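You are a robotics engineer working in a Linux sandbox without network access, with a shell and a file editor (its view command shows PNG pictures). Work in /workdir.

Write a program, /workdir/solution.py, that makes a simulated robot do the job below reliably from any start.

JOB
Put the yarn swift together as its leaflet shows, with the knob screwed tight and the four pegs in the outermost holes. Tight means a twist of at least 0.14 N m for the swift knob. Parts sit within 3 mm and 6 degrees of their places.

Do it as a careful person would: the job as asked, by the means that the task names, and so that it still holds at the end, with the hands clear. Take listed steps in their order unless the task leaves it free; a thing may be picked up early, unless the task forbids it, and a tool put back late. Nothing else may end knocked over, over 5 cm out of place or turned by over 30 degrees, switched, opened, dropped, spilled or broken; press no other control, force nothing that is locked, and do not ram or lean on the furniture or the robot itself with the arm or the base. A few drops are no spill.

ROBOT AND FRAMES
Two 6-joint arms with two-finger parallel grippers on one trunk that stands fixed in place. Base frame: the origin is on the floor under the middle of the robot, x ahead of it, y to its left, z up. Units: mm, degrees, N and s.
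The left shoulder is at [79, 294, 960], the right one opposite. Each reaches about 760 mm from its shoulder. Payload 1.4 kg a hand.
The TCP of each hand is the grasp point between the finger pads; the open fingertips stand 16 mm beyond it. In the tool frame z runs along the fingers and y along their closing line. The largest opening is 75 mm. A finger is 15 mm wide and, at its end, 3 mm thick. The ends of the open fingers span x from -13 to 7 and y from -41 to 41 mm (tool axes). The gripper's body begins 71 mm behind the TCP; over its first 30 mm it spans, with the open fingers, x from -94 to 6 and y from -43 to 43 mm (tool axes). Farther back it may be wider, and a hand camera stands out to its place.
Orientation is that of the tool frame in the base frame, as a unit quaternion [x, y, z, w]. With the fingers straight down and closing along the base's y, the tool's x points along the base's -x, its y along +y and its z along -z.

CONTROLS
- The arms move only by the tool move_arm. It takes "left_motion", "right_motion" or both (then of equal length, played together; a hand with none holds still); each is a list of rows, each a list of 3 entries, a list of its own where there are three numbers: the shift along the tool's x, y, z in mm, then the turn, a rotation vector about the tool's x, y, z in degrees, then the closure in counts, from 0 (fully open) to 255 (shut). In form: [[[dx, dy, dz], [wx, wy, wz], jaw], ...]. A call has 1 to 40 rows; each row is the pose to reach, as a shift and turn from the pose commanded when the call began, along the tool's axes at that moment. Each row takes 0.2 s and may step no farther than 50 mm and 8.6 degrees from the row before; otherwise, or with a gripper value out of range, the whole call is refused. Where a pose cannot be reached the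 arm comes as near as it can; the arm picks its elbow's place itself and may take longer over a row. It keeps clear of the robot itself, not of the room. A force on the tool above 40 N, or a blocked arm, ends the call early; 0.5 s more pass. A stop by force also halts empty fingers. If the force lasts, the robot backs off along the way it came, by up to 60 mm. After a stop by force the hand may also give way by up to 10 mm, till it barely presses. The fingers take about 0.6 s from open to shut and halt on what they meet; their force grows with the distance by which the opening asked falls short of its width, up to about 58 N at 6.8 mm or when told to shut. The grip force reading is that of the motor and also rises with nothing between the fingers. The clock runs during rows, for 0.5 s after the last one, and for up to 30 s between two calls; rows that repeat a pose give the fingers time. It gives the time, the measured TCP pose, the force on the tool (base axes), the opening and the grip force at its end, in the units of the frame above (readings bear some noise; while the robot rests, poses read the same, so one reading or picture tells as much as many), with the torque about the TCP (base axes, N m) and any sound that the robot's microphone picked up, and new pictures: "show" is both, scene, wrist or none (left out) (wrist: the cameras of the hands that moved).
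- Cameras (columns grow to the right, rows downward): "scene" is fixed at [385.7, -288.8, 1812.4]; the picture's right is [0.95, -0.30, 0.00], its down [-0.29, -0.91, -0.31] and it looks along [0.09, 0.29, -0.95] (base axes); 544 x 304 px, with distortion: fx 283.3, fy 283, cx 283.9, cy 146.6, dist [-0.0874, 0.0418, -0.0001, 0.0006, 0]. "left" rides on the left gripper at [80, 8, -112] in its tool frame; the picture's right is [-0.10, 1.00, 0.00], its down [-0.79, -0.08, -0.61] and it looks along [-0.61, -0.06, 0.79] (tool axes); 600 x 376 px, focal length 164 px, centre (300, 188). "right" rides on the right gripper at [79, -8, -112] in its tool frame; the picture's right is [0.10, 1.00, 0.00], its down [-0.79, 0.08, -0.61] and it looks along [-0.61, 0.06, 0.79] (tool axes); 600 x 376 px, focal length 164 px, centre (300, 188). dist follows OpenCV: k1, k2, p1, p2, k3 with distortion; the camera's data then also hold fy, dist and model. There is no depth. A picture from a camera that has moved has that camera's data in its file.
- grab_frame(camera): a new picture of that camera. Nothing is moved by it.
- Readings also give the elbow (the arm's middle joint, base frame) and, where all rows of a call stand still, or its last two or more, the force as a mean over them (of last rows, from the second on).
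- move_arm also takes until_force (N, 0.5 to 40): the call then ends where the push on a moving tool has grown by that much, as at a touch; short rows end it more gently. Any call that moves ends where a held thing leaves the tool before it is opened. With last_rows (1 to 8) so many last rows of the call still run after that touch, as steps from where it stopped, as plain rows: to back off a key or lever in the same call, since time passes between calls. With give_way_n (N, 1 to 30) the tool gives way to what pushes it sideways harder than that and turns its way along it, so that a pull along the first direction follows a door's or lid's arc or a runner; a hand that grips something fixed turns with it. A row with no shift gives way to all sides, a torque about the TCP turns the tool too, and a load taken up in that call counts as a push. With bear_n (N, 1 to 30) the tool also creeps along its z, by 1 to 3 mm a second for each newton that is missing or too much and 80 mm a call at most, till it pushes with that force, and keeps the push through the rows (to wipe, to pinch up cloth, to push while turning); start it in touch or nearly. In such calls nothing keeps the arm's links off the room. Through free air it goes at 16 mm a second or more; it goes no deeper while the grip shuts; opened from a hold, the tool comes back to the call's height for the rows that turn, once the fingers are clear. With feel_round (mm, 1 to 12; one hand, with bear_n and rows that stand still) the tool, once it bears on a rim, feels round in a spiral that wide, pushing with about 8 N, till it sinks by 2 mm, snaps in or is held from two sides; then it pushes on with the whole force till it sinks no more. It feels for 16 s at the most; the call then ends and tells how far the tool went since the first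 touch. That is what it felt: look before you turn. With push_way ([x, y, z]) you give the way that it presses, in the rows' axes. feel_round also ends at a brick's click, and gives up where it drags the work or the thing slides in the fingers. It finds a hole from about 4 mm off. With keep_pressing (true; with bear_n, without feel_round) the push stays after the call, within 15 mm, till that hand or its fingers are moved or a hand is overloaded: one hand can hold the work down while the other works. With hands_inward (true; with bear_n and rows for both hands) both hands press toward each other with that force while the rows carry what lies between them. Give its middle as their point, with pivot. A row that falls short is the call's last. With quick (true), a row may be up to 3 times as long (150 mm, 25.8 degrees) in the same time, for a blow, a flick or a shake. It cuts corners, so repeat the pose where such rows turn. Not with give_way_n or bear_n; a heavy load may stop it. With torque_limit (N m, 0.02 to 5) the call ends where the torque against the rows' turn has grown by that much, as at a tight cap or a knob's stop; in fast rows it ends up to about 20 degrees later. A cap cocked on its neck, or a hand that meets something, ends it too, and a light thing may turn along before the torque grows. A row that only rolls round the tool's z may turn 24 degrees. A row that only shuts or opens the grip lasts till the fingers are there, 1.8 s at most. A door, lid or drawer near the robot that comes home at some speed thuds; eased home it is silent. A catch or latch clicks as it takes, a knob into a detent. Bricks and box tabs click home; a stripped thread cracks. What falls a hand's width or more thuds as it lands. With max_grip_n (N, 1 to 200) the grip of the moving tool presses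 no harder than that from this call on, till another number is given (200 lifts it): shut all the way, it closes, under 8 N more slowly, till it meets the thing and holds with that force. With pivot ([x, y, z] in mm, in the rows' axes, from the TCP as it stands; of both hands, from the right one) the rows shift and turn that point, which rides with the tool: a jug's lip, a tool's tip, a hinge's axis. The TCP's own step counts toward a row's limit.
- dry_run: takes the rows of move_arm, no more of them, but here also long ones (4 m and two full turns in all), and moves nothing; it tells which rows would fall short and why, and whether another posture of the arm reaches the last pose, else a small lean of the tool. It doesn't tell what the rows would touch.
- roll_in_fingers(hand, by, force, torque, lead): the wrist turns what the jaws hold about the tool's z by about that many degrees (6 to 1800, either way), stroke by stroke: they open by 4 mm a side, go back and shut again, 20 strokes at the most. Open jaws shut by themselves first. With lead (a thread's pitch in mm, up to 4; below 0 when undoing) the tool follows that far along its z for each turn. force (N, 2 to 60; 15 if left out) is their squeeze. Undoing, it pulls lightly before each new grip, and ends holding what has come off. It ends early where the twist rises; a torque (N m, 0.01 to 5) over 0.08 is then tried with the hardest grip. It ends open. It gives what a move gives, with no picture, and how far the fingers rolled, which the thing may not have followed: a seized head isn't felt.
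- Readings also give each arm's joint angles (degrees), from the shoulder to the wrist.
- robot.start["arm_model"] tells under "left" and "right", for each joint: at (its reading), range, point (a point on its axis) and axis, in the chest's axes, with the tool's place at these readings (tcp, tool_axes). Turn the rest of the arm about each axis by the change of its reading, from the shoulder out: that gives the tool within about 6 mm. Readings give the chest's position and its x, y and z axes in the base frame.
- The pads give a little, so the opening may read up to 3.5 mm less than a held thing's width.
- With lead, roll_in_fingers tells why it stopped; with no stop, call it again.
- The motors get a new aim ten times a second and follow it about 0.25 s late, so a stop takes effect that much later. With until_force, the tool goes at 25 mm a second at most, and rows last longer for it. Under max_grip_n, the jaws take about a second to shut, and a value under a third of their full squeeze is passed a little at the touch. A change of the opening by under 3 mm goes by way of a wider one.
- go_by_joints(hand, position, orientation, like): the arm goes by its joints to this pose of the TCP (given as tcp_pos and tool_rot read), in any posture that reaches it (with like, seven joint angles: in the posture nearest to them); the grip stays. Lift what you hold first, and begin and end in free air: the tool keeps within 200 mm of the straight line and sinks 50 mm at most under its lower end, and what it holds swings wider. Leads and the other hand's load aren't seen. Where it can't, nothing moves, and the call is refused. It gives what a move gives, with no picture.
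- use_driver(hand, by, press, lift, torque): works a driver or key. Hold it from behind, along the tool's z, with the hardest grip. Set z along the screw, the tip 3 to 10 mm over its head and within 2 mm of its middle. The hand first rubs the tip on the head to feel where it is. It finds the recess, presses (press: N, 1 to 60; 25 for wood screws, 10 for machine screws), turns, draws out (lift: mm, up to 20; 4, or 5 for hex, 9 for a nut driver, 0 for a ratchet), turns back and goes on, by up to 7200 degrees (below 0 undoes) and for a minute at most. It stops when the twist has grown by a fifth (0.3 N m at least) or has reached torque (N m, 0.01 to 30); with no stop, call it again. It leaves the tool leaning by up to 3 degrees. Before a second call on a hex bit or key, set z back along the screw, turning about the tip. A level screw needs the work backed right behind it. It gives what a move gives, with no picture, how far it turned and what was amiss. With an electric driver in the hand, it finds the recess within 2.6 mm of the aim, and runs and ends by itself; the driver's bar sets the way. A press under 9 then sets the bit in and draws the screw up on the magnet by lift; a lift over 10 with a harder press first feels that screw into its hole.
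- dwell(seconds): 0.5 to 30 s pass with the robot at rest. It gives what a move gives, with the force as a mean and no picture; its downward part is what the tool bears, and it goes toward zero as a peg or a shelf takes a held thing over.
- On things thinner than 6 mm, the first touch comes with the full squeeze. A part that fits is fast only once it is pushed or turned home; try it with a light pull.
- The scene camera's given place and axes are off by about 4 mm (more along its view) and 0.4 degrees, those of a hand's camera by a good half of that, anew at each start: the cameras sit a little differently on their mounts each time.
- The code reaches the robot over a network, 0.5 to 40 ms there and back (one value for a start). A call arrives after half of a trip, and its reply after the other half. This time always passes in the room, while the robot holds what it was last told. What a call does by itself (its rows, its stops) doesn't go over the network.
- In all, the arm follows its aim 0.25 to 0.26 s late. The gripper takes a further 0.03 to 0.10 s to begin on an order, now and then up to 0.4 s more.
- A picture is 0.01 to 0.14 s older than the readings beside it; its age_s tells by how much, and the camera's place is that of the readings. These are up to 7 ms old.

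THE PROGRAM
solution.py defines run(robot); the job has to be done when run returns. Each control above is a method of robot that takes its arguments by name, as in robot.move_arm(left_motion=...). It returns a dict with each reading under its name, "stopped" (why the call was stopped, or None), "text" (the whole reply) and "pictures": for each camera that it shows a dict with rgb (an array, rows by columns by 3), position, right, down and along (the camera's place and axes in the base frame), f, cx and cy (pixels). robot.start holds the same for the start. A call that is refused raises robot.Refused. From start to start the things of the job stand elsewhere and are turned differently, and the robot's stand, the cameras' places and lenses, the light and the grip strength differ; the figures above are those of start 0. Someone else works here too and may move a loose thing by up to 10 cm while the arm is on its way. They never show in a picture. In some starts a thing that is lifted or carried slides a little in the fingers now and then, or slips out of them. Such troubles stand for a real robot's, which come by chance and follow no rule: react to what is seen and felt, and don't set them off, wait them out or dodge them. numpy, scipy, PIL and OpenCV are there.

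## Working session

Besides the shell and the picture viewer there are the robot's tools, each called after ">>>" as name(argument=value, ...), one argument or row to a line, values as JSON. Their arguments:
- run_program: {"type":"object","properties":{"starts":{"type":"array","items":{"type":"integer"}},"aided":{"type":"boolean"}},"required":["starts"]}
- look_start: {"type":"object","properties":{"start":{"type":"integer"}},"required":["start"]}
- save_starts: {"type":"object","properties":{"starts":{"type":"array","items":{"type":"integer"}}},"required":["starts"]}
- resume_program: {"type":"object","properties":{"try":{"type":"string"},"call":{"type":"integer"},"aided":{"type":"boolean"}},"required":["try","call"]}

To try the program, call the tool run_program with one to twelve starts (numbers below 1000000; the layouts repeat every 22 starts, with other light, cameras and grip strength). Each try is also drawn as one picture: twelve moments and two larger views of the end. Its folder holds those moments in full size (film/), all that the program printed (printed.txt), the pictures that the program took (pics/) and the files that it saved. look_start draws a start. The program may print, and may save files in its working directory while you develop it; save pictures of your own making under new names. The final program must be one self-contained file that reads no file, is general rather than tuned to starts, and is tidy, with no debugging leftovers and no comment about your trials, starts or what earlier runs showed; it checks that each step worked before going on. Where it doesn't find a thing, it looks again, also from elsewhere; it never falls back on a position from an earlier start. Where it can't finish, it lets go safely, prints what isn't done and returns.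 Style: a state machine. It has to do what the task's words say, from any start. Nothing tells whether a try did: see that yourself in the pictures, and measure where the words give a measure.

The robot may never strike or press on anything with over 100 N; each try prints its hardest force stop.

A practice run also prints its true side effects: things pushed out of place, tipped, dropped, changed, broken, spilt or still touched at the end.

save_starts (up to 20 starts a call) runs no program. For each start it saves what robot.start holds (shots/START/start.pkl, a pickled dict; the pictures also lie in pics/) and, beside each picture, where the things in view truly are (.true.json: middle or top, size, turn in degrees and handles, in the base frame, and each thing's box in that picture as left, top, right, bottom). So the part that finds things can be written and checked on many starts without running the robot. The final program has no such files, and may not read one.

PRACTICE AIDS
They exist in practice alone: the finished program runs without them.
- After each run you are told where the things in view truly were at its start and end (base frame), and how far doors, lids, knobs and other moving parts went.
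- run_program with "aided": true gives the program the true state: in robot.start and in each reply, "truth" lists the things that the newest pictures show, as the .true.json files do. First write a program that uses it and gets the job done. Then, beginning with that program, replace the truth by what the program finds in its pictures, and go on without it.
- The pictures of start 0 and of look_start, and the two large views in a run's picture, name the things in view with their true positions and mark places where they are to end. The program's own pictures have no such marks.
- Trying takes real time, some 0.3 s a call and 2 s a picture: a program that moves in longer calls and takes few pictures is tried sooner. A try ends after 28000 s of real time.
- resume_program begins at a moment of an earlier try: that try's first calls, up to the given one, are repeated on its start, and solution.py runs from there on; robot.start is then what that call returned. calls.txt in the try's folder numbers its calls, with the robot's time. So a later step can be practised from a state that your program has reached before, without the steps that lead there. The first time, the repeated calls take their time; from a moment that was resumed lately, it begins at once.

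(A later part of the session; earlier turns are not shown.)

```bash
cd /workdir && cut -c1-230 runs/038_start3/log.txt | head -60
```

```text
== 0 t0 begin survey
   4   find lower True [585. -96. 749.] y-90 t0
   4   find upper True [ 649. -156.  749.] y-90 t0
   6 l overlook  0.90 [405. 205. 970.] F[-3.  2. -2.] w75.0
   8 l overlook  0.92 [432. 103. 945.] F[ 3. -1.  0.] w75.0
  11 r overlook  0.86 [ 409. -378.  971.] F[-3. -0. -1.] w75.0
  13 r overlook  0.91 [ 428. -280.  947.] F[ 2. -0.  0.] w75.0
  13   find lower True [585. -96. 749.] y-90 t0
  13   find upper True [ 647. -156.  749.] y-90 t0
  13   find rack True [469. 128. 749.] y-90 t0
  13   find base True [ 470. -127.  749.] y-45 t0
  13   find foot True [ 458. -543.  747.] y30 t5
  13   find spacer True [ 357. -417.  745.] y-0 t16
  13   find knob True [ 564. -433.  749.] y-0 t0
  13   find washer True [ 420. -265.  749.] y0 t0
board [-2.  1.] 0.3 (foot 5) (spacer 17) 
== 13 t27.2 fetch foot
  13   planned foot r c 0.9 off -37 z19 pitch 20 roll  0 seat 0
  15 r pick      0.85 [ 428. -559.  807.] F[-2.  4. -0.] w52.0 foot 0.85/94 [ 457.6 -543.5  757.2] y29.6 t5.2 TRUE d[-0.4 -0.5  0.2] y-151 t6
  17 r pick      0.84 [ 427. -563.  792.] F[1. 0. 1.] w52.0 foot 0.87/90 [ 457.6 -543.4  757.3] y29.6 t5.2 TRUE d[-0.4 -0.4  0.3] y-151 t6
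  19 r pick      0.80 [ 426. -563.  767.] F[ 0. -0.  1.] w52.0 foot 0.88/79 [ 457.6 -543.5  757.3] y29.6 t5.3 TRUE d[-0.4 -0.5  0.3] y-151 t6
  21 r pick      0.81 [ 424. -562.  763.] F[-2.  1.  1.] w52.0 foot 0.86/80 [ 457.7 -543.4  757.3] y29.6 t5.3 TRUE d[-0.3 -0.4  0.3] y-151 t6
  24 r pick      0.81 [ 425. -562.  764.] F[-1.  1.  0.] w35.5 foot 0.86/60 [ 457.9 -542.7  757.3] y29.8 t5.4 TRUE d[-0.1  0.3  0.3] y-151 t6
== 24 t53.8 insert foot
  27 r hover     0.93 [ 442. -152.  872.] F[ 3.  1. -0.] w35.5 foot 0.79/51 [ 469.1 -125.4  863.4] y45.4 t0.4 TRUE d[-1.9 -0.4  1.4] y-135 t0 miss[ 0.2 -0.3  0.3][ -1.2   0.2 104.4]
  29 r hover     0.93 [ 442. -152.  860.] F[-0. -0.  1.] w35.5 foot 0.79/50 [ 468.9 -125.5  851.3] y45.2 t0.2 TRUE d[-2.1 -0.5  1.3] y-135 t1 miss[-0.2  0.   0.2][-1.2 -0.1 92.3]
  32 r hover     0.72 [ 479. -120.  822.] F[-0.  3.  8.] w35.5 foot 0.79/49 [504.9 -91.8 821.7] y47.5 t11.4 TRUE d[-2.1 -0.8  0.7] y-133 t11 miss[11.4 -0.9  1.5][ 0.7 45.1 62.8]
  34 r hover     0.74 [ 481. -120.  822.] F[-2.  1.  8.] w35.5 foot 0.80/47 [506.8 -91.3 820.8] y48.0 t10.9 TRUE d[-2.2 -0.3  0.8] y-132 t11 miss[10.9 -1.   2.1][ 1.5 46.1 62. ]
  36 r hover     0.73 [ 482. -120.  821.] F[-2.  2. 11.] w35.5 foot 0.82/46 [508.4 -91.5 820.4] y48.2 t11.0 TRUE d[-2.6 -0.5  0.4] y-132 t11 miss[10.9 -1.4  2.5][ 2.8 46.5 61.6]
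  38 r hover     0.73 [ 484. -120.  821.] F[-2.  1. 11.] w35.5 foot 0.80/48 [510.5 -91.2 820.2] y47.9 t11.2 TRUE d[-2.5 -0.2  1.2] y-132 t11 miss[11.1 -1.5  2.3][ 3.8 46.7 61.4]
  40 r hover     0.72 [ 488. -116.  818.] F[-1.  2.  7.] w35.5 foot 0.82/49 [515.1 -88.5 817.2] y47.1 t11.7 TRUE d[-2.9 -0.5  0.2] y-133 t12 miss[11.7 -1.5  1.9][ 3.6 45.6 58.4]
  43 r bed       0.70 [ 485. -124.  810.] F[-0.  1. 14.] w35.5 foot 0.70/46 [512.1 -96.3 806.8] y45.8 t8.5 TRUE d[-2.9 -0.3  0.8] y-134 t8 miss[ 8.3 -1.9  2.9][ 5.3 34.9 47.9]
  46 r bed       0.65 [ 467. -134.  803.] F[-3. -1. 19.] w35.5 foot 0.52/46 [ 494.7 -108.4  797.4] y42.8 t1.6 TRUE d[-2.3 -0.4  2.4] y-137 t0 miss[ 1.5 -0.7  0.1][ 2.1 13.  38.4]
  49 r bed       0.66 [ 461. -137.  803.] F[-6. -0. 20.] w35.5 foot 0.55/47 [ 489.  -111.7  798. ] y42.8 t2.0 TRUE d[-3.  -0.7  3. ] y-137 t1 miss[ 2.  -0.3  0.1][ 0.7  6.8 39.1]
  52 r bed       0.65 [ 458. -139.  804.] F[-6. -2. 21.] w35.5 foot 0.53/49 [ 486.4 -113.4  797.9] y42.8 t1.3 TRUE d[-2.6 -0.4  2.9] y-137 t1 miss[ 1.3 -0.3  0.1][ 0.4  3.7 38.9]
== 54 t142.2 verify foot
  55 r verify    0.64 [ 459. -139.  843.] F[ 0. -0. -1.] w47.5 foot 0.40/70 [ 486.8 -111.2  800.7] y42.7 t1.3 TRUE d[-1.2  0.8  9.7] y-137 t8
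!! 55 foot/verify: the foot does not sit right []
== 55 t142.2 recover foot
== 57 t147.2 fetch foot
  57   planned foot r c 0.8 off -37 z19 pitch 20 roll  0 seat 0
  59 r pick      0.73 [ 460. -136.  859.] F[-2. -0.  1.] w51.5 foot 0.48/73 [ 486.3 -111.   800.6] y43.0 t1.5 TRUE d[-1.7  1.   9.6] y-137 t8
  61 r pick      0.65 [ 460. -136.  835.] F[-0.  0.  1.] w51.5 foot 0.44/72 [ 486.4 -111.   800.6] y43.0 t1.7 TRUE d[-1.6  1.   9.6] y-137 t8
  63 r pick      0.64 [ 460. -135.  812.] F[1. 0. 2.] w51.5 foot 0.42/65 [ 486.5 -110.9  800.7] y43.1 t1.9 TRUE d[-1.5  1.1  9.7] y-137 t8
  65 r pick      0.65 [ 460. -135.  812.] F[-1. -0. -0.] w51.5 foot 0.43/65 [ 486.4 -110.9  800.7] y43.2 t2.0 TRUE d[-1.6  1.1  9.7] y-137 t8
  68 r pick      0.65 [ 458. -136.  808.] F[0. 0. 0.] w35.5 foot 0.51/48 [ 486.2 -110.3  800.7] y43.1 t2.0 TRUE d[-1.8  0.7  9.7] y-137 t8
== 68 t162.2 insert foot
  70 r hover     0.67 [ 459. -137.  807.] F[-1. -1. 13.] w35.5 foot 0.53/46 [ 486.9 -110.4  800.3] y42.9 t0.8 TRUE d[-2.1  0.6  9.3] y-137 t6 miss[  0.7   0.3 -12. ][ 5.3 12.1 41.3]
  72 r hover     0.68 [ 462. -135.  807.] F[-0.  1. 11.] w35.5 foot 0.54/40 [ 485.2 -103.8  802.4] y54.3 t3.8 TRUE d[-1.8  0.2  9.4] y-126 t3 miss[3.8 0.7 8.4][-3.8 31.6 43.5]
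  74 r hover     0.73 [ 461. -138.  807.] F[-0.  1.  9.] w35.5 foot 0.71/44 [ 488.1 -109.7  797.8] y46.3 t1.9 TRUE d[-1.9  0.3  2.8] y-134 t1 miss[ 1.8 -0.5  0.5][ 2.4 29.1 38.8]
  76 r hover     0.70 [ 460. -140.  807.] F[2. 2. 7.] w35.5 foot 0.79/51 [ 487.7 -111.5  799.1] y46.5 t4.8 TRUE d[-2.3  0.5  0.1] y-134 t5 miss[ 4.7 -1.   0.6][ 3.2 28.  40.2]
  78 r hover     0.70 [ 460. -141.  807.] F[ 1.  2. 11.] w35.5 foot 0.79/50 [ 487.9 -112.2  799.8] y46.5 t5.6 TRUE d[-2.1 -0.2  0.8] y-134 t6 miss[ 5.6 -0.7  0.7][ 3.8 27.8 40.8]
  81 r bed       0.72 [ 461. -141.  807.] F[-4. -1. 18.] w35.5 foot 0.82/51 [ 489.2 -112.3  800.7] y46.6 t6.7 TRUE d[-1.8  0.7  0.7] y-134 t7 miss[ 6.6 -0.6  0.8][ 4.9 28.6 41.7]
  84 r bed       0.73 [ 440. -157.  796.] F[-8. -4. 18.] w35.5 foot 0.79/57 [ 467.1 -128.4  786. ] y46.1 t1.3 TRUE d[-2.9  0.6  1. ] y-134 t1 miss[1.1 0.6 0.4][-0.   0.3 27. ]
  87 r bed       0.70 [ 440. -156.  796.] F[-8. -4. 20.] w35.5 foot 0.73/58 [ 467.3 -127.6  785.6] y45.7 t0.9 TRUE d[-2.7  0.4  0.6] y-134 t1 miss[0.8 0.5 0. ][-0.5  0.3 26.6]
  90 r bed       0.71 [ 441. -155.  796.] F[-7. -3. 18.] w35.5 foot 0.71/57 [ 468.3 -127.2  785.7] y45.9 t1.1 TRUE d[-2.7 -0.2  0.7] y-134 t1 miss[0.9 0.7 0. ][-0.1  0.4 26.7]
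== 92 t223.7 verify foot
  93 r verify    0.72 [ 441. -154.  831.] F[ 1. -0. -1.] w47.5 foot 0.61/72 [ 468.1 -127.4  788.8] y45.7 t1.8 TRUE d[-1.9 -0.4  3.8] y-134 t4
!! 93 foot/verify: the foot does not sit right []
== 93 t223.7 recover foot
```

```bash
cd /workdir && cut -c1-230 runs/038_start9/log.txt | sed -n '14,150p'
```

```text
  13   find knob True [ 532. -223.  749.] y0 t0
  13   find washer True [ 347. -206.  740.] y-0 t0
board [-4. -6.] 0.1 (foot 9) 
== 13 t29.2 fetch foot
  13   planned foot r c 0.9 off -37 z19 pitch 20 roll  0 seat 0
  15 r pick      0.91 [ 355. -353.  813.] F[ 2.  1. -1.] w52.1 foot 0.82/90 [ 358.7 -390.9  756.6] y-82.7 t9.2 TRUE d[-3.3 -6.9 -0.4] y-83 t13
  17 r pick      0.94 [ 352. -354.  788.] F[1. 0. 2.] w52.1 foot 0.93/95 [ 358.7 -390.9  756.9] y-82.7 t9.4 TRUE d[-3.3 -6.9 -0.1] y-83 t13
  19 r pick      0.91 [ 352. -356.  764.] F[0. 0. 2.] w52.1 foot 0.85/78 [ 358.8 -390.9  756.9] y-82.7 t9.5 TRUE d[-3.2 -6.9 -0.1] y-83 t13
  21 r pick      0.90 [ 352. -356.  764.] F[ 0. -0.  2.] w35.7 foot 0.82/62 [ 358.  -391.6  756.8] y-82.5 t9.8 TRUE d[-3.  -6.6 -0.2] y-82 t11
== 21 t58.6 insert foot
  24 r hover     0.89 [ 441. -110.  871.] F[-3. -1. -1.] w35.7 foot 0.87/52 [466.3 -84.5 862. ] y45.0 t0.6 TRUE d[-2.7 -5.5  0. ] y45 t2 miss[-0.6  0.2 -0. ][ -0.1  -3.1 103. ]
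  26 r hover     0.90 [ 442. -106.  859.] F[ 1. -1.  0.] w35.7 foot 0.85/53 [467.4 -80.5 850.2] y45.5 t0.3 TRUE d[-2.6 -5.5  0.2] y45 t2 miss[-0.2  0.2  0.5][-2.2  0.6 91.2]
  28 r hover     0.89 [ 442. -107.  856.] F[ 0. -0. -0.] w35.7 foot 0.92/50 [467.9 -81.2 847.3] y45.2 t0.2 TRUE d[-3.1 -6.2  0.3] y45 t1 miss[-0.1 -0.2  0.3][-1.2  0.4 88.3]
  30 r hover     0.87 [ 442. -108.  854.] F[0. 1. 2.] w35.7 foot 0.89/51 [468.4 -82.8 845.5] y44.6 t0.1 TRUE d[-3.6 -5.8  0.5] y45 t1 miss[ 0.1 -0.  -0.4][ 0.4 -0.2 86.5]
  33 r hover     0.82 [ 443. -108.  786.] F[ 0. -0.  1.] w35.7 foot 0.85/58 [468.4 -82.6 776.5] y45.0 t0.2 TRUE d[-2.6 -5.6 -0.5] y45 t1 miss[-0.1  0.1  0.1][ 0.3 -0.3 17.5]
  35 r bed       0.87 [ 443. -108.  777.] F[-2. -2.  7.] w35.7 foot 0.84/58 [468.8 -82.5 768. ] y45.0 t0.1 TRUE d[-3.2 -5.5  0. ] y45 t1 miss[0.1 0.1 0.2][0.5 0.2 9. ]
  38 r bed       0.85 [ 443. -108.  768.] F[-0. -1.  2.] w35.7 foot 0.84/56 [468.7 -82.6 759.1] y44.7 t0.0 TRUE d[-3.3 -5.6  0.1] y45 t1 miss[-0.   0.  -0.1][ 0.7 -0.3  0.1]
== 40 t93.6 verify foot
  41 r verify    0.86 [ 443. -107.  803.] F[ 1. -0. -2.] w47.9 foot 0.82/74 [467.8 -82.7 759.8] y44.8 t0.4 TRUE d[-4.2 -5.7  0.8] y45 t0
== 41 t93.6 fetch spacer
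  41   planned spacer r c 0.3 off  -2 z19 pitch 24 roll  0 seat 2
  43 r pick      0.93 [ 453. -336.  817.] F[ 2. -0. -2.] w51.9 spacer 0.98/42 [ 455.8 -334.2  760. ] y0.0 t0.0 TRUE d[-3.2 -6.2  0. ] y30 t0
  45 r pick      0.93 [ 454. -337.  795.] F[-1.  1.  2.] w51.9 spacer 1.00/43 [ 455.8 -334.2  760. ] y0.0 t0.0 TRUE d[-3.2 -6.2  0. ] y30 t0
  47 r pick      0.95 [ 454. -337.  769.] F[ 0. -0.  2.] w51.9 spacer 0.98/43 [ 455.8 -334.3  760. ] y0.0 t0.0 TRUE d[-3.2 -6.3  0. ] y30 t0
  49 r pick      0.94 [ 454. -337.  769.] F[-1.  0.  1.] w34.9 spacer 0.95/27 [ 455.9 -334.2  760. ] y0.0 t0.0 TRUE d[-3.1 -6.2  0. ] y30 t0
== 49 t104.5 insert spacer
  52 r hover     0.92 [466. -84. 873.] F[-1. -2. -1.] w34.9 spacer 0.83/27 [468.5 -82.1 864.5] y-15.1 t0.4 TRUE d[-3.5 -5.1 -0.5] y15 t0 miss[ 0.4 -0.1 -0.1][ 0.1  0.4 84.5]
  54 r hover     0.89 [465. -84. 862.] F[1. 0. 1.] w34.9 spacer 0.71/25 [468.3 -81.7 853.3] y-15.3 t0.4 TRUE d[-3.7 -5.7 -0.7] y14 t0 miss[-0.4  0.  -0.3][-0.4  0.3 73.3]
  56 r hover     0.85 [463. -85. 852.] F[2. 0. 1.] w34.9 spacer 0.85/25 [466.1 -82.6 843. ] y-15.0 t0.2 TRUE d[-3.9 -5.6 -0. ] y15 t1 miss[-0.  -0.2 -0.1][-1.2 -1.9 63. ]
  58 r hover     0.84 [464. -84. 855.] F[-4. -1. -0.] w34.9 spacer 0.75/25 [466.7 -81.7 845.7] y-14.6 t0.2 TRUE d[-3.3 -5.7 -0.3] y15 t1 miss[-0.2  0.1  0.4][-1.5 -0.7 65.7]
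  60 r hover     0.85 [465. -84. 855.] F[-3. -1.  0.] w34.9 spacer 0.73/25 [467.6 -82.2 845.8] y-14.7 t0.2 TRUE d[-3.4 -5.2 -0.2] y15 t1 miss[-0.1  0.1  0.3][-0.4 -0.4 65.8]
  63 r bed       0.86 [466. -84. 789.] F[1. 0. 2.] w34.9 spacer 0.94/22 [469.1 -82.3 779.8] y-15.2 t0.2 TRUE d[-2.9 -5.3 -0.2] y15 t0 miss[ 0.1 -0.1 -0.2][ 0.3  0.4 -0.2]
== 65 t130.0 verify spacer
  66 r verify    0.87 [466. -84. 825.] F[-0. -0. -1.] w47.9 spacer 0.98/34 [468.6 -82.5 780.1] y-15.3 t0.4 TRUE d[-3.4 -5.5  0.1] y15 t0
== 66 t130.0 fetch lower
  66   planned lower r c 3.0 off  25 z21 pitch 40 roll -6 seat14
  68 r pick      0.84 [583. -77. 815.] F[-2. -1.  1.] w45.8 lower 0.97/81 [583.2 -52.7 758. ] y-89.8 t0.0 TRUE d[-3.8 -5.7  0. ] y-90 t0
  70 r pick      0.79 [582. -77. 793.] F[-1.  0.  2.] w45.8 lower 0.89/83 [583.2 -52.7 758. ] y-89.8 t0.0 TRUE d[-3.8 -5.7  0. ] y-90 t0
  72 r pick      0.72 [583. -78. 772.] F[1. 1. 1.] w45.8 lower 0.86/81 [583.3 -52.8 758. ] y-89.8 t0.0 TRUE d[-3.7 -5.8  0. ] y-90 t0
  74 r pick      0.71 [581. -79. 770.] F[-4. -2.  1.] w45.8 lower 0.83/79 [583.2 -53.  758. ] y-89.8 t0.0 TRUE d[-3.8 -6.   0. ] y-90 t0
  76 r pick      0.70 [582. -79. 770.] F[-5. -1.  1.] w30.0 lower 0.73/70 [582.2 -52.6 758. ] y-90.1 t0.0 TRUE d[-3.8 -5.6  0. ] y-90 t2
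== 76 t146.5 insert lower
  79 r hover     0.90 [ 460. -109.  875.] F[ 4. -0. -2.] w29.6 lower 0.81/65 [467.6 -83.8 862. ] y-105.3 t2.8 TRUE d[-4.4 -5.8 -0. ] y-106 t3 miss[ 1.  -2.6 -0.4][ 0.8 -1.5 62. ]
  81 r hover     0.84 [ 460. -108.  862.] F[-4.  0. -2.] w29.6 lower 0.78/65 [466.8 -83.1 849.2] y-105.1 t0.3 TRUE d[-4.2 -6.1  0.2] y-105 t0 miss[-0.3 -0.  -0.1][-0.7 -1.6 49.2]
  83 r hover     0.86 [ 463. -108.  860.] F[ 1.  0. -1.] w29.6 lower 0.83/66 [469.5 -82.5 848. ] y-105.0 t0.1 TRUE d[-4.5 -6.5 -0. ] y-105 t0 miss[-0.  -0.1 -0.1][ 0.8  0.6 48. ]
  86 r bed       0.82 [ 462. -108.  813.] F[ 0. -1.  1.] w29.6 lower 0.75/64 [468.1 -82.4 800.3] y-105.0 t0.1 TRUE d[-4.9 -6.4  0.3] y-105 t0 miss[-0.1  0.1 -0. ][ 0.1 -0.1  0.3]
== 88 t167.4 verify lower
  89 r verify    0.85 [ 465. -105.  846.] F[-0.  0. -2.] w41.8 lower 0.75/75 [469.9 -79.6 801.4] y-105.2 t1.5 TRUE d[-3.1 -3.6  1.4] y-105 t0
!! 89 lower/verify: the lower does not sit right []
== 89 t167.4 recover lower
== 89 t167.4 fetch lower
  89   planned lower r c 0.5 off  23 z19 pitch 20 roll  0 seat17
  91 r pick      0.88 [ 463. -103.  856.] F[-4. -2. -1.] w45.8 lower 0.85/89 [469.8 -79.5 801.3] y-105.2 t1.3 TRUE d[-3.2 -3.5  1.3] y-105 t0
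  93 r pick      0.88 [ 464. -101.  836.] F[1. 0. 2.] w45.8 lower 0.82/83 [469.7 -79.4 801.2] y-105.1 t1.2 TRUE d[-3.3 -3.4  1.2] y-105 t0
  95 r pick      0.82 [ 463. -100.  812.] F[ 0. -0.  2.] w45.8 lower 0.74/81 [469.6 -79.2 801.1] y-105.1 t1.1 TRUE d[-3.4 -3.2  1.1] y-105 t0
  97 r pick      0.84 [ 463. -100.  810.] F[-3. -0.  1.] w29.6 lower 0.83/54 [468.4 -81.8 800.2] y-105.2 t0.9 TRUE d[-3.6 -5.8  0.2] y-105 t0
== 97 t177.5 insert lower
  99 r bed       0.83 [ 464. -100.  811.] F[-3. -2. -1.] w29.6 lower 0.79/55 [468.3 -81.9 800.2] y-104.9 t0.2 TRUE d[-3.7 -5.9  0.2] y-105 t1 miss[-0.  -0.2  0.2][-0.   0.7  0.2]
== 101 t182.5 verify lower
 102 r verify    0.89 [ 463. -100.  842.] F[ 0.  0. -2.] w41.6 lower 0.88/85 [468.2 -82.2 800.3] y-105.1 t0.2 TRUE d[-3.8 -6.2  0.3] y-105 t0
== 102 t182.5 fetch upper
 102   planned upper r c10.2 off  39 z25 pitch 38 roll-15 seat 1
== 102 t182.5 bring_in_reach upper
 102   planned NONE
 102   planned NONE
 105 r pull      0.81 [ 667. -116.  810.] F[-1.  0.  1.] w0.0 upper 0.80/72 [ 643.8 -112.6  758. ] y-89.9 t0.0 TRUE d[-4.2 -5.6  0. ] y-90 t180
 107 r pull      0.89 [ 669. -115.  790.] F[-5. -1.  1.] w0.0 upper 0.88/61 [ 643.8 -112.6  758. ] y-89.9 t0.0 TRUE d[-4.2 -5.6  0. ] y-90 t180
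 109 r pull      0.74 [ 668. -115.  769.] F[-0.  0.  2.] w0.0 upper 0.61/74 [ 643.9 -112.5  758. ] y-89.9 t0.0 TRUE d[-4.1 -5.5  0. ] y-90 t180
 111 r pull      0.74 [ 668. -115.  767.] F[-3. -1.  1.] w0.0 upper 0.63/73 [ 643.9 -112.5  758. ] y-89.9 t0.0 TRUE d[-4.1 -5.5  0. ] y-90 t180
 113 r pull      0.94 [ 653. -115.  767.] F[ 2. -1.  3.] w0.0 upper 0.92/71 [ 632.5 -112.3  758. ] y-90.7 t0.0 TRUE d[-3.5 -5.3  0. ] y-91 t180
 115 r pull      0.85 [ 633. -114.  769.] F[6. 1. 2.] w0.0 upper 0.93/71 [ 613.8 -111.1  758. ] y-91.5 t0.0 TRUE d[-3.2 -5.1  0. ] y-92 t180
 117 r pull      0.82 [ 613. -113.  771.] F[ 6. -1.  1.] w0.0 upper 0.91/73 [ 596.1 -110.4  758. ] y-91.4 t0.0 TRUE d[-3.9 -4.4  0. ] y-92 t180
 119 r pull      0.85 [ 594. -113.  772.] F[ 1. -1.  2.] w0.0 upper 0.96/70 [ 577.7 -110.3  758. ] y-91.7 t0.0 TRUE d[-3.3 -5.3  0. ] y-92 t180
 121 r pull      0.82 [ 590. -113.  788.] F[-1.  0. -1.] w0.0 upper 0.97/82 [ 577.3 -110.4  758. ] y-91.8 t0.0 TRUE d[-3.7 -5.4  0. ] y-92 t180
 121   pull True
== 121 t213.6 fetch upper
 121   planned upper r c 2.8 off -29 z20 pitch 40 roll -3 seat 1
 124 r pick      0.78 [579. -82. 816.] F[6. 1. 0.] w45.8 upper 0.92/79 [ 577.1 -110.4  758. ] y-91.8 t0.0 TRUE d[-2.9 -5.4  0. ] y-92 t180
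 126 r pick      0.78 [579. -81. 794.] F[-0. -1.  2.] w45.8 upper 0.95/74 [ 577.1 -110.5  758. ] y-91.9 t0.0 TRUE d[-2.9 -5.5  0. ] y-92 t180
 128 r pick      0.74 [579. -82. 772.] F[ 1. -0.  1.] w45.8 upper 0.93/67 [ 577.1 -110.4  758. ] y-91.8 t0.0 TRUE d[-2.9 -5.4  0. ] y-92 t180
 130 r pick      0.73 [579. -82. 769.] F[-2. -0.  1.] w45.8 upper 0.96/63 [ 577.2 -110.4  758. ] y-91.9 t0.0 TRUE d[-2.8 -5.4  0. ] y-92 t180
 132 r pick      0.70 [579. -82. 769.] F[-5. -0.  2.] w29.8 upper 0.92/52 [ 577.6 -110.1  758. ] y-91.9 t0.0 TRUE d[-3.4 -5.1  0. ] y-92 t180
== 132 t234.3 insert upper
 135 r hover     0.96 [496. -88. 872.] F[ 5.  3. -2.] w29.8 upper 0.88/47 [469.  -80.4 862. ] y165.2 t1.6 TRUE d[-2.  -5.4  0. ] y165 t179 miss[-0.6 -1.5  0.4][-1.3  0.4 61.9]
 137 r hover     0.97 [496. -87. 864.] F[ 3.  2. -0.] w29.8 upper 0.90/45 [468.5 -79.8 852.8] y164.8 t0.4 TRUE d[-2.5 -5.8 -0.2] y165 t179 miss[-0. -0. -0.][-1.9  0.2 52.7]
 139 r hover     0.97 [494. -88. 858.] F[ 0.  1. -1.] w29.8 upper 0.90/47 [467.4 -79.9 847.3] y165.1 t0.4 TRUE d[-2.6 -5.9 -0.7] y165 t179 miss[-0.4  0.4  0.2][-1.5 -1.  47.2]
 141 r hover     0.98 [496. -89. 857.] F[ 0. -0. -0.] w29.8 upper 0.93/46 [468.5 -81.3 846.4] y164.8 t0.5 TRUE d[-2.5 -5.3 -0.6] y165 t179 miss[-0.2  0.4  0.1][-0.3  0.6 46.3]
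 144 r hover     0.96 [496. -90. 830.] F[ 0. -0. -1.] w29.8 upper 0.90/35 [469.  -82.6 819.4] y164.7 t0.6 TRUE d[-2.  -5.6 -0.6] y165 t179 miss[-0.1 -0.3 -0.1][ 0.8  1.2 19.2]
 146 r bed       0.91 [497. -90. 819.] F[-1. -1.  4.] w29.8 upper 0.94/32 [469.8 -82.6 808.6] y164.4 t0.9 TRUE d[-2.2 -5.6 -0.4] y164 t180 miss[-0.4 -0.9 -0.6][0.7 2.  8.5]
 149 r bed       0.90 [497. -89. 819.] F[-3. -2.  5.] w29.6 upper 0.95/29 [469.6 -81.1 808.5] y164.9 t0.8 TRUE d[-2.4 -5.1 -0.5] y165 t179 miss[ 0.   0.3 -0.3][-0.8  1.5  8.4]
 152 r bed       0.88 [497. -88. 820.] F[0. 0. 3.] w29.6 upper 0.97/32 [469.6 -80.8 808.5] y165.2 t1.4 TRUE d[-2.4 -4.8 -0.5] y165 t179 miss[ 0.5  0.3 -0.4][-0.8  1.6  8.4]
 155 r bed       0.87 [498. -89. 820.] F[-1. -0.  6.] w29.6 upper 0.99/31 [470.8 -82.1 808.7] y165.3 t1.5 TRUE d[-1.2 -7.1 -0.3] y165 t179 miss[ 0.4 -0.  -0.6][-0.2  1.7  8.6]
== 157 t279.7 verify upper
 158 r verify    0.95 [498. -85. 850.] F[-0. -0. -3.] w41.8 upper 0.91/54 [471.5 -82.  808.8] y165.1 t2.0 TRUE d[-0.5 -6.  -0.2] y165 t178
!! 158 upper/verify: the upper does not sit right []
== 158 t279.7 recover upper
== 160 t283.2 fetch upper
 160   planned upper r c 0.9 off  37 z19 pitch 20 roll  0 seat 1
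 162 r pick      0.91 [436. -72. 867.] F[-2. -2.  0.] w45.8 upper 0.82/85 [472.4 -82.2 808.9] y165.2 t2.0 TRUE d[ 0.4 -6.2 -0.1] y165 t178
 164 r pick      0.91 [437. -72. 842.] F[1. 1. 2.] w45.8 upper 0.75/80 [472.4 -82.2 809. ] y165.2 t2.1 TRUE d[ 0.4 -6.2 -0. ] y165 t178
 166 r pick      0.90 [437. -72. 820.] F[-1.  1.  0.] w45.8 upper 0.76/68 [472.3 -82.2 809. ] y165.3 t2.3 TRUE d[ 0.3 -6.2  0. ] y165 t178
 168 r pick      0.91 [437. -73. 820.] F[0. 1. 3.] w29.6 upper 0.74/59 [472.  -81.8 809. ] y165.0 t2.2 TRUE d[-0.  -5.8  0. ] y165 t178
== 168 t292.6 insert upper
 170 r bed       0.90 [437. -73. 820.] F[-4. -3.  4.] w29.6 upper 0.73/58 [472.4 -81.9 810.1] y165.4 t2.8 TRUE d[-0.6 -6.9  1.1] y165 t178 miss[ 1.6  0.9 -0.7][-0.6  3.8  9.9]
 173 r bed       0.89 [436. -73. 820.] F[ 0. -1.  4.] w29.6 upper 0.74/60 [471.7 -81.7 809.8] y166.1 t1.9 TRUE d[-0.3 -6.7  0.8] y166 t179 miss[ 0.7  0.4 -0.4][-0.8  3.7  9.6]
 176 r bed       0.87 [436. -73. 820.] F[-1.  0.  5.] w29.6 upper 0.75/60 [471.7 -81.6 810.1] y166.5 t2.1 TRUE d[-0.3 -6.6  1.1] y166 t178 miss[ 0.6  0.3 -0.3][-0.4  3.4  9.9]
 179 r bed       0.90 [436. -73. 820.] F[-2. -0.  5.] w29.6 upper 0.74/59 [471.7 -81.4 810.2] y166.8 t2.3 TRUE d[-0.3 -6.4  1.2] y167 t178 miss[ 0.7 -0.   0.2][-0.1  3.7  9.9]
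== 181 t318.0 verify upper
 182 r verify    0.91 [437. -70. 847.] F[-0.  1. -2.] w41.8 upper 0.83/86 [470.  -82.2 807.2] y166.8 t1.1 TRUE d[-2.  -6.2  0.2] y167 t172
!! 182 upper/verify: the upper does not sit right []
== 182 t318.0 recover upper
== 184 t321.6 fetch upper
 184   planned upper r c 0.9 off  37 z19 pitch 20 roll  0 seat 1
 186 r pick      0.92 [435. -73. 866.] F[1. 0. 2.] w45.8 upper 0.84/94 [469.6 -82.1 807.5] y166.9 t1.3 TRUE d[-2.4 -6.1  0.5] y167 t172
 188 r pick      0.92 [434. -73. 843.] F[-1.  1.  2.] w45.8 upper 0.85/83 [469.4 -82.1 807.7] y166.9 t1.6 TRUE d[-2.6 -6.1  0.7] y167 t172
 190 r pick      0.92 [434. -74. 819.] F[1. 0. 1.] w45.8 upper 0.80/72 [469.3 -81.9 807.8] y166.9 t1.8 TRUE d[-2.7 -5.9  0.8] y167 t172
 192 r pick      0.80 [434. -74. 818.] F[-2.  1.  2.] w29.6 upper 0.74/63 [469.2 -80.8 808. ] y167.6 t3.4 TRUE d[-2.8 -5.8 -1. ] y167 t175
== 192 t330.7 insert upper
 194 r bed       0.88 [434. -74. 819.] F[-4. -3.  2.] w29.6 upper 0.76/64 [469.6 -80.7 808.6] y169.3 t2.0 TRUE d[-3.4 -5.7 -0.4] y169 t177 miss[0.6 0.9 0.3][-0.5  0.6  8.3]
 197 r bed       0.91 [434. -74. 811.] F[-0. -0.  0.] w29.6 upper 0.74/62 [469.1 -80.8 800.4] y169.2 t1.9 TRUE d[-2.9 -5.8 -0.6] y169 t178 miss[ 0.1 -0.7  1.2][0.2 0.2 0.2]
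== 199 t343.2 verify upper
 200 r verify    0.93 [434. -74. 843.] F[-0.  0. -1.] w41.8 upper 0.86/86 [469.6 -81.2 801.5] y169.0 t0.7 TRUE d[-3.4 -6.2  1.5] y169 t180
== 200 t343.2 fetch washer
 200   planned washer r c 0.3 off  -3 z19 pitch 24 roll  0 seat 7
 202 r pick      0.86 [ 344. -205.  798.] F[ 0. -0.  1.] w43.7 washer 0.82/30 [ 346.6 -205.9  745.8] y-0.0 t0.0 TRUE d[-3.4 -5.9 -0.2] y112 t0
 204 r pick      0.81 [ 344. -204.  775.] F[ 0. -1.  2.] w43.7 washer 0.90/32 [ 346.6 -205.9  745.9] y-0.0 t0.0 TRUE d[-3.4 -5.9 -0.1] y112 t0
 206 r pick      0.78 [ 344. -205.  759.] F[-0. -1.  2.] w43.7 washer 0.70/32 [ 346.7 -205.9  745.9] y-0.0 t0.0 TRUE d[-3.3 -5.9 -0.1] y112 t0
 208 r pick      0.81 [ 344. -205.  759.] F[ 0. -1.  2.] w25.6 washer 0.90/20 [ 347.1 -206.2  745.9] y-0.0 t0.0 TRUE d[-1.9 -5.2 -0.1] y114 t1
== 208 t354.4 insert washer
 211 r hover     0.91 [465. -85. 872.] F[-3. -1. -0.] w25.6 washer 0.82/19 [467.7 -82.5 859.2] y59.8 t0.1 TRUE d[-4.3 -5.5  0.2] y174 t0 miss[ 0.1  0.1 -0.1][-0.2 -1.1 44.2]
 213 r hover     0.92 [465. -84. 859.] F[1. 0. 1.] w25.6 washer 0.89/21 [467.8 -81.4 846.2] y60.2 t0.1 TRUE d[-4.2 -5.4  0.2] y174 t1 miss[-0.1 -0.   0.4][-0.8 -0.1 31.2]
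 216 r bed       0.89 [466. -83. 839.] F[0. 0. 8.] w25.6 washer 0.75/22 [468.7 -80.8 825.8] y59.9 t0.4 TRUE d[-4.3 -5.8 -0.2] y174 t1 miss[ 0.3 -0.1  0. ][-0.7  1.2 10.8]
 219 r bed       0.89 [466. -84. 828.] F[-0. -0.  2.] w25.6 washer 0.90/15 [468.5 -81.4 815. ] y60.0 t0.3 TRUE d[-4.5 -5.4 -0. ] y174 t1 miss[ 0.3 -0.   0.1][-0.3  0.7 -0. ]
== 221 t378.1 verify washer
 222 r verify    0.91 [467. -83. 853.] F[ 0.  0. -2.] w39.7 washer 0.93/26 [470.  -81.2 813.5] y60.1 t0.2 TRUE d[-3.  -5.2 -1.5] y174 t0
== 222 t378.1 fetch knob
 222   planned knob r c 0.3 off  -3 z19 pitch 24 roll  0 seat 4
```

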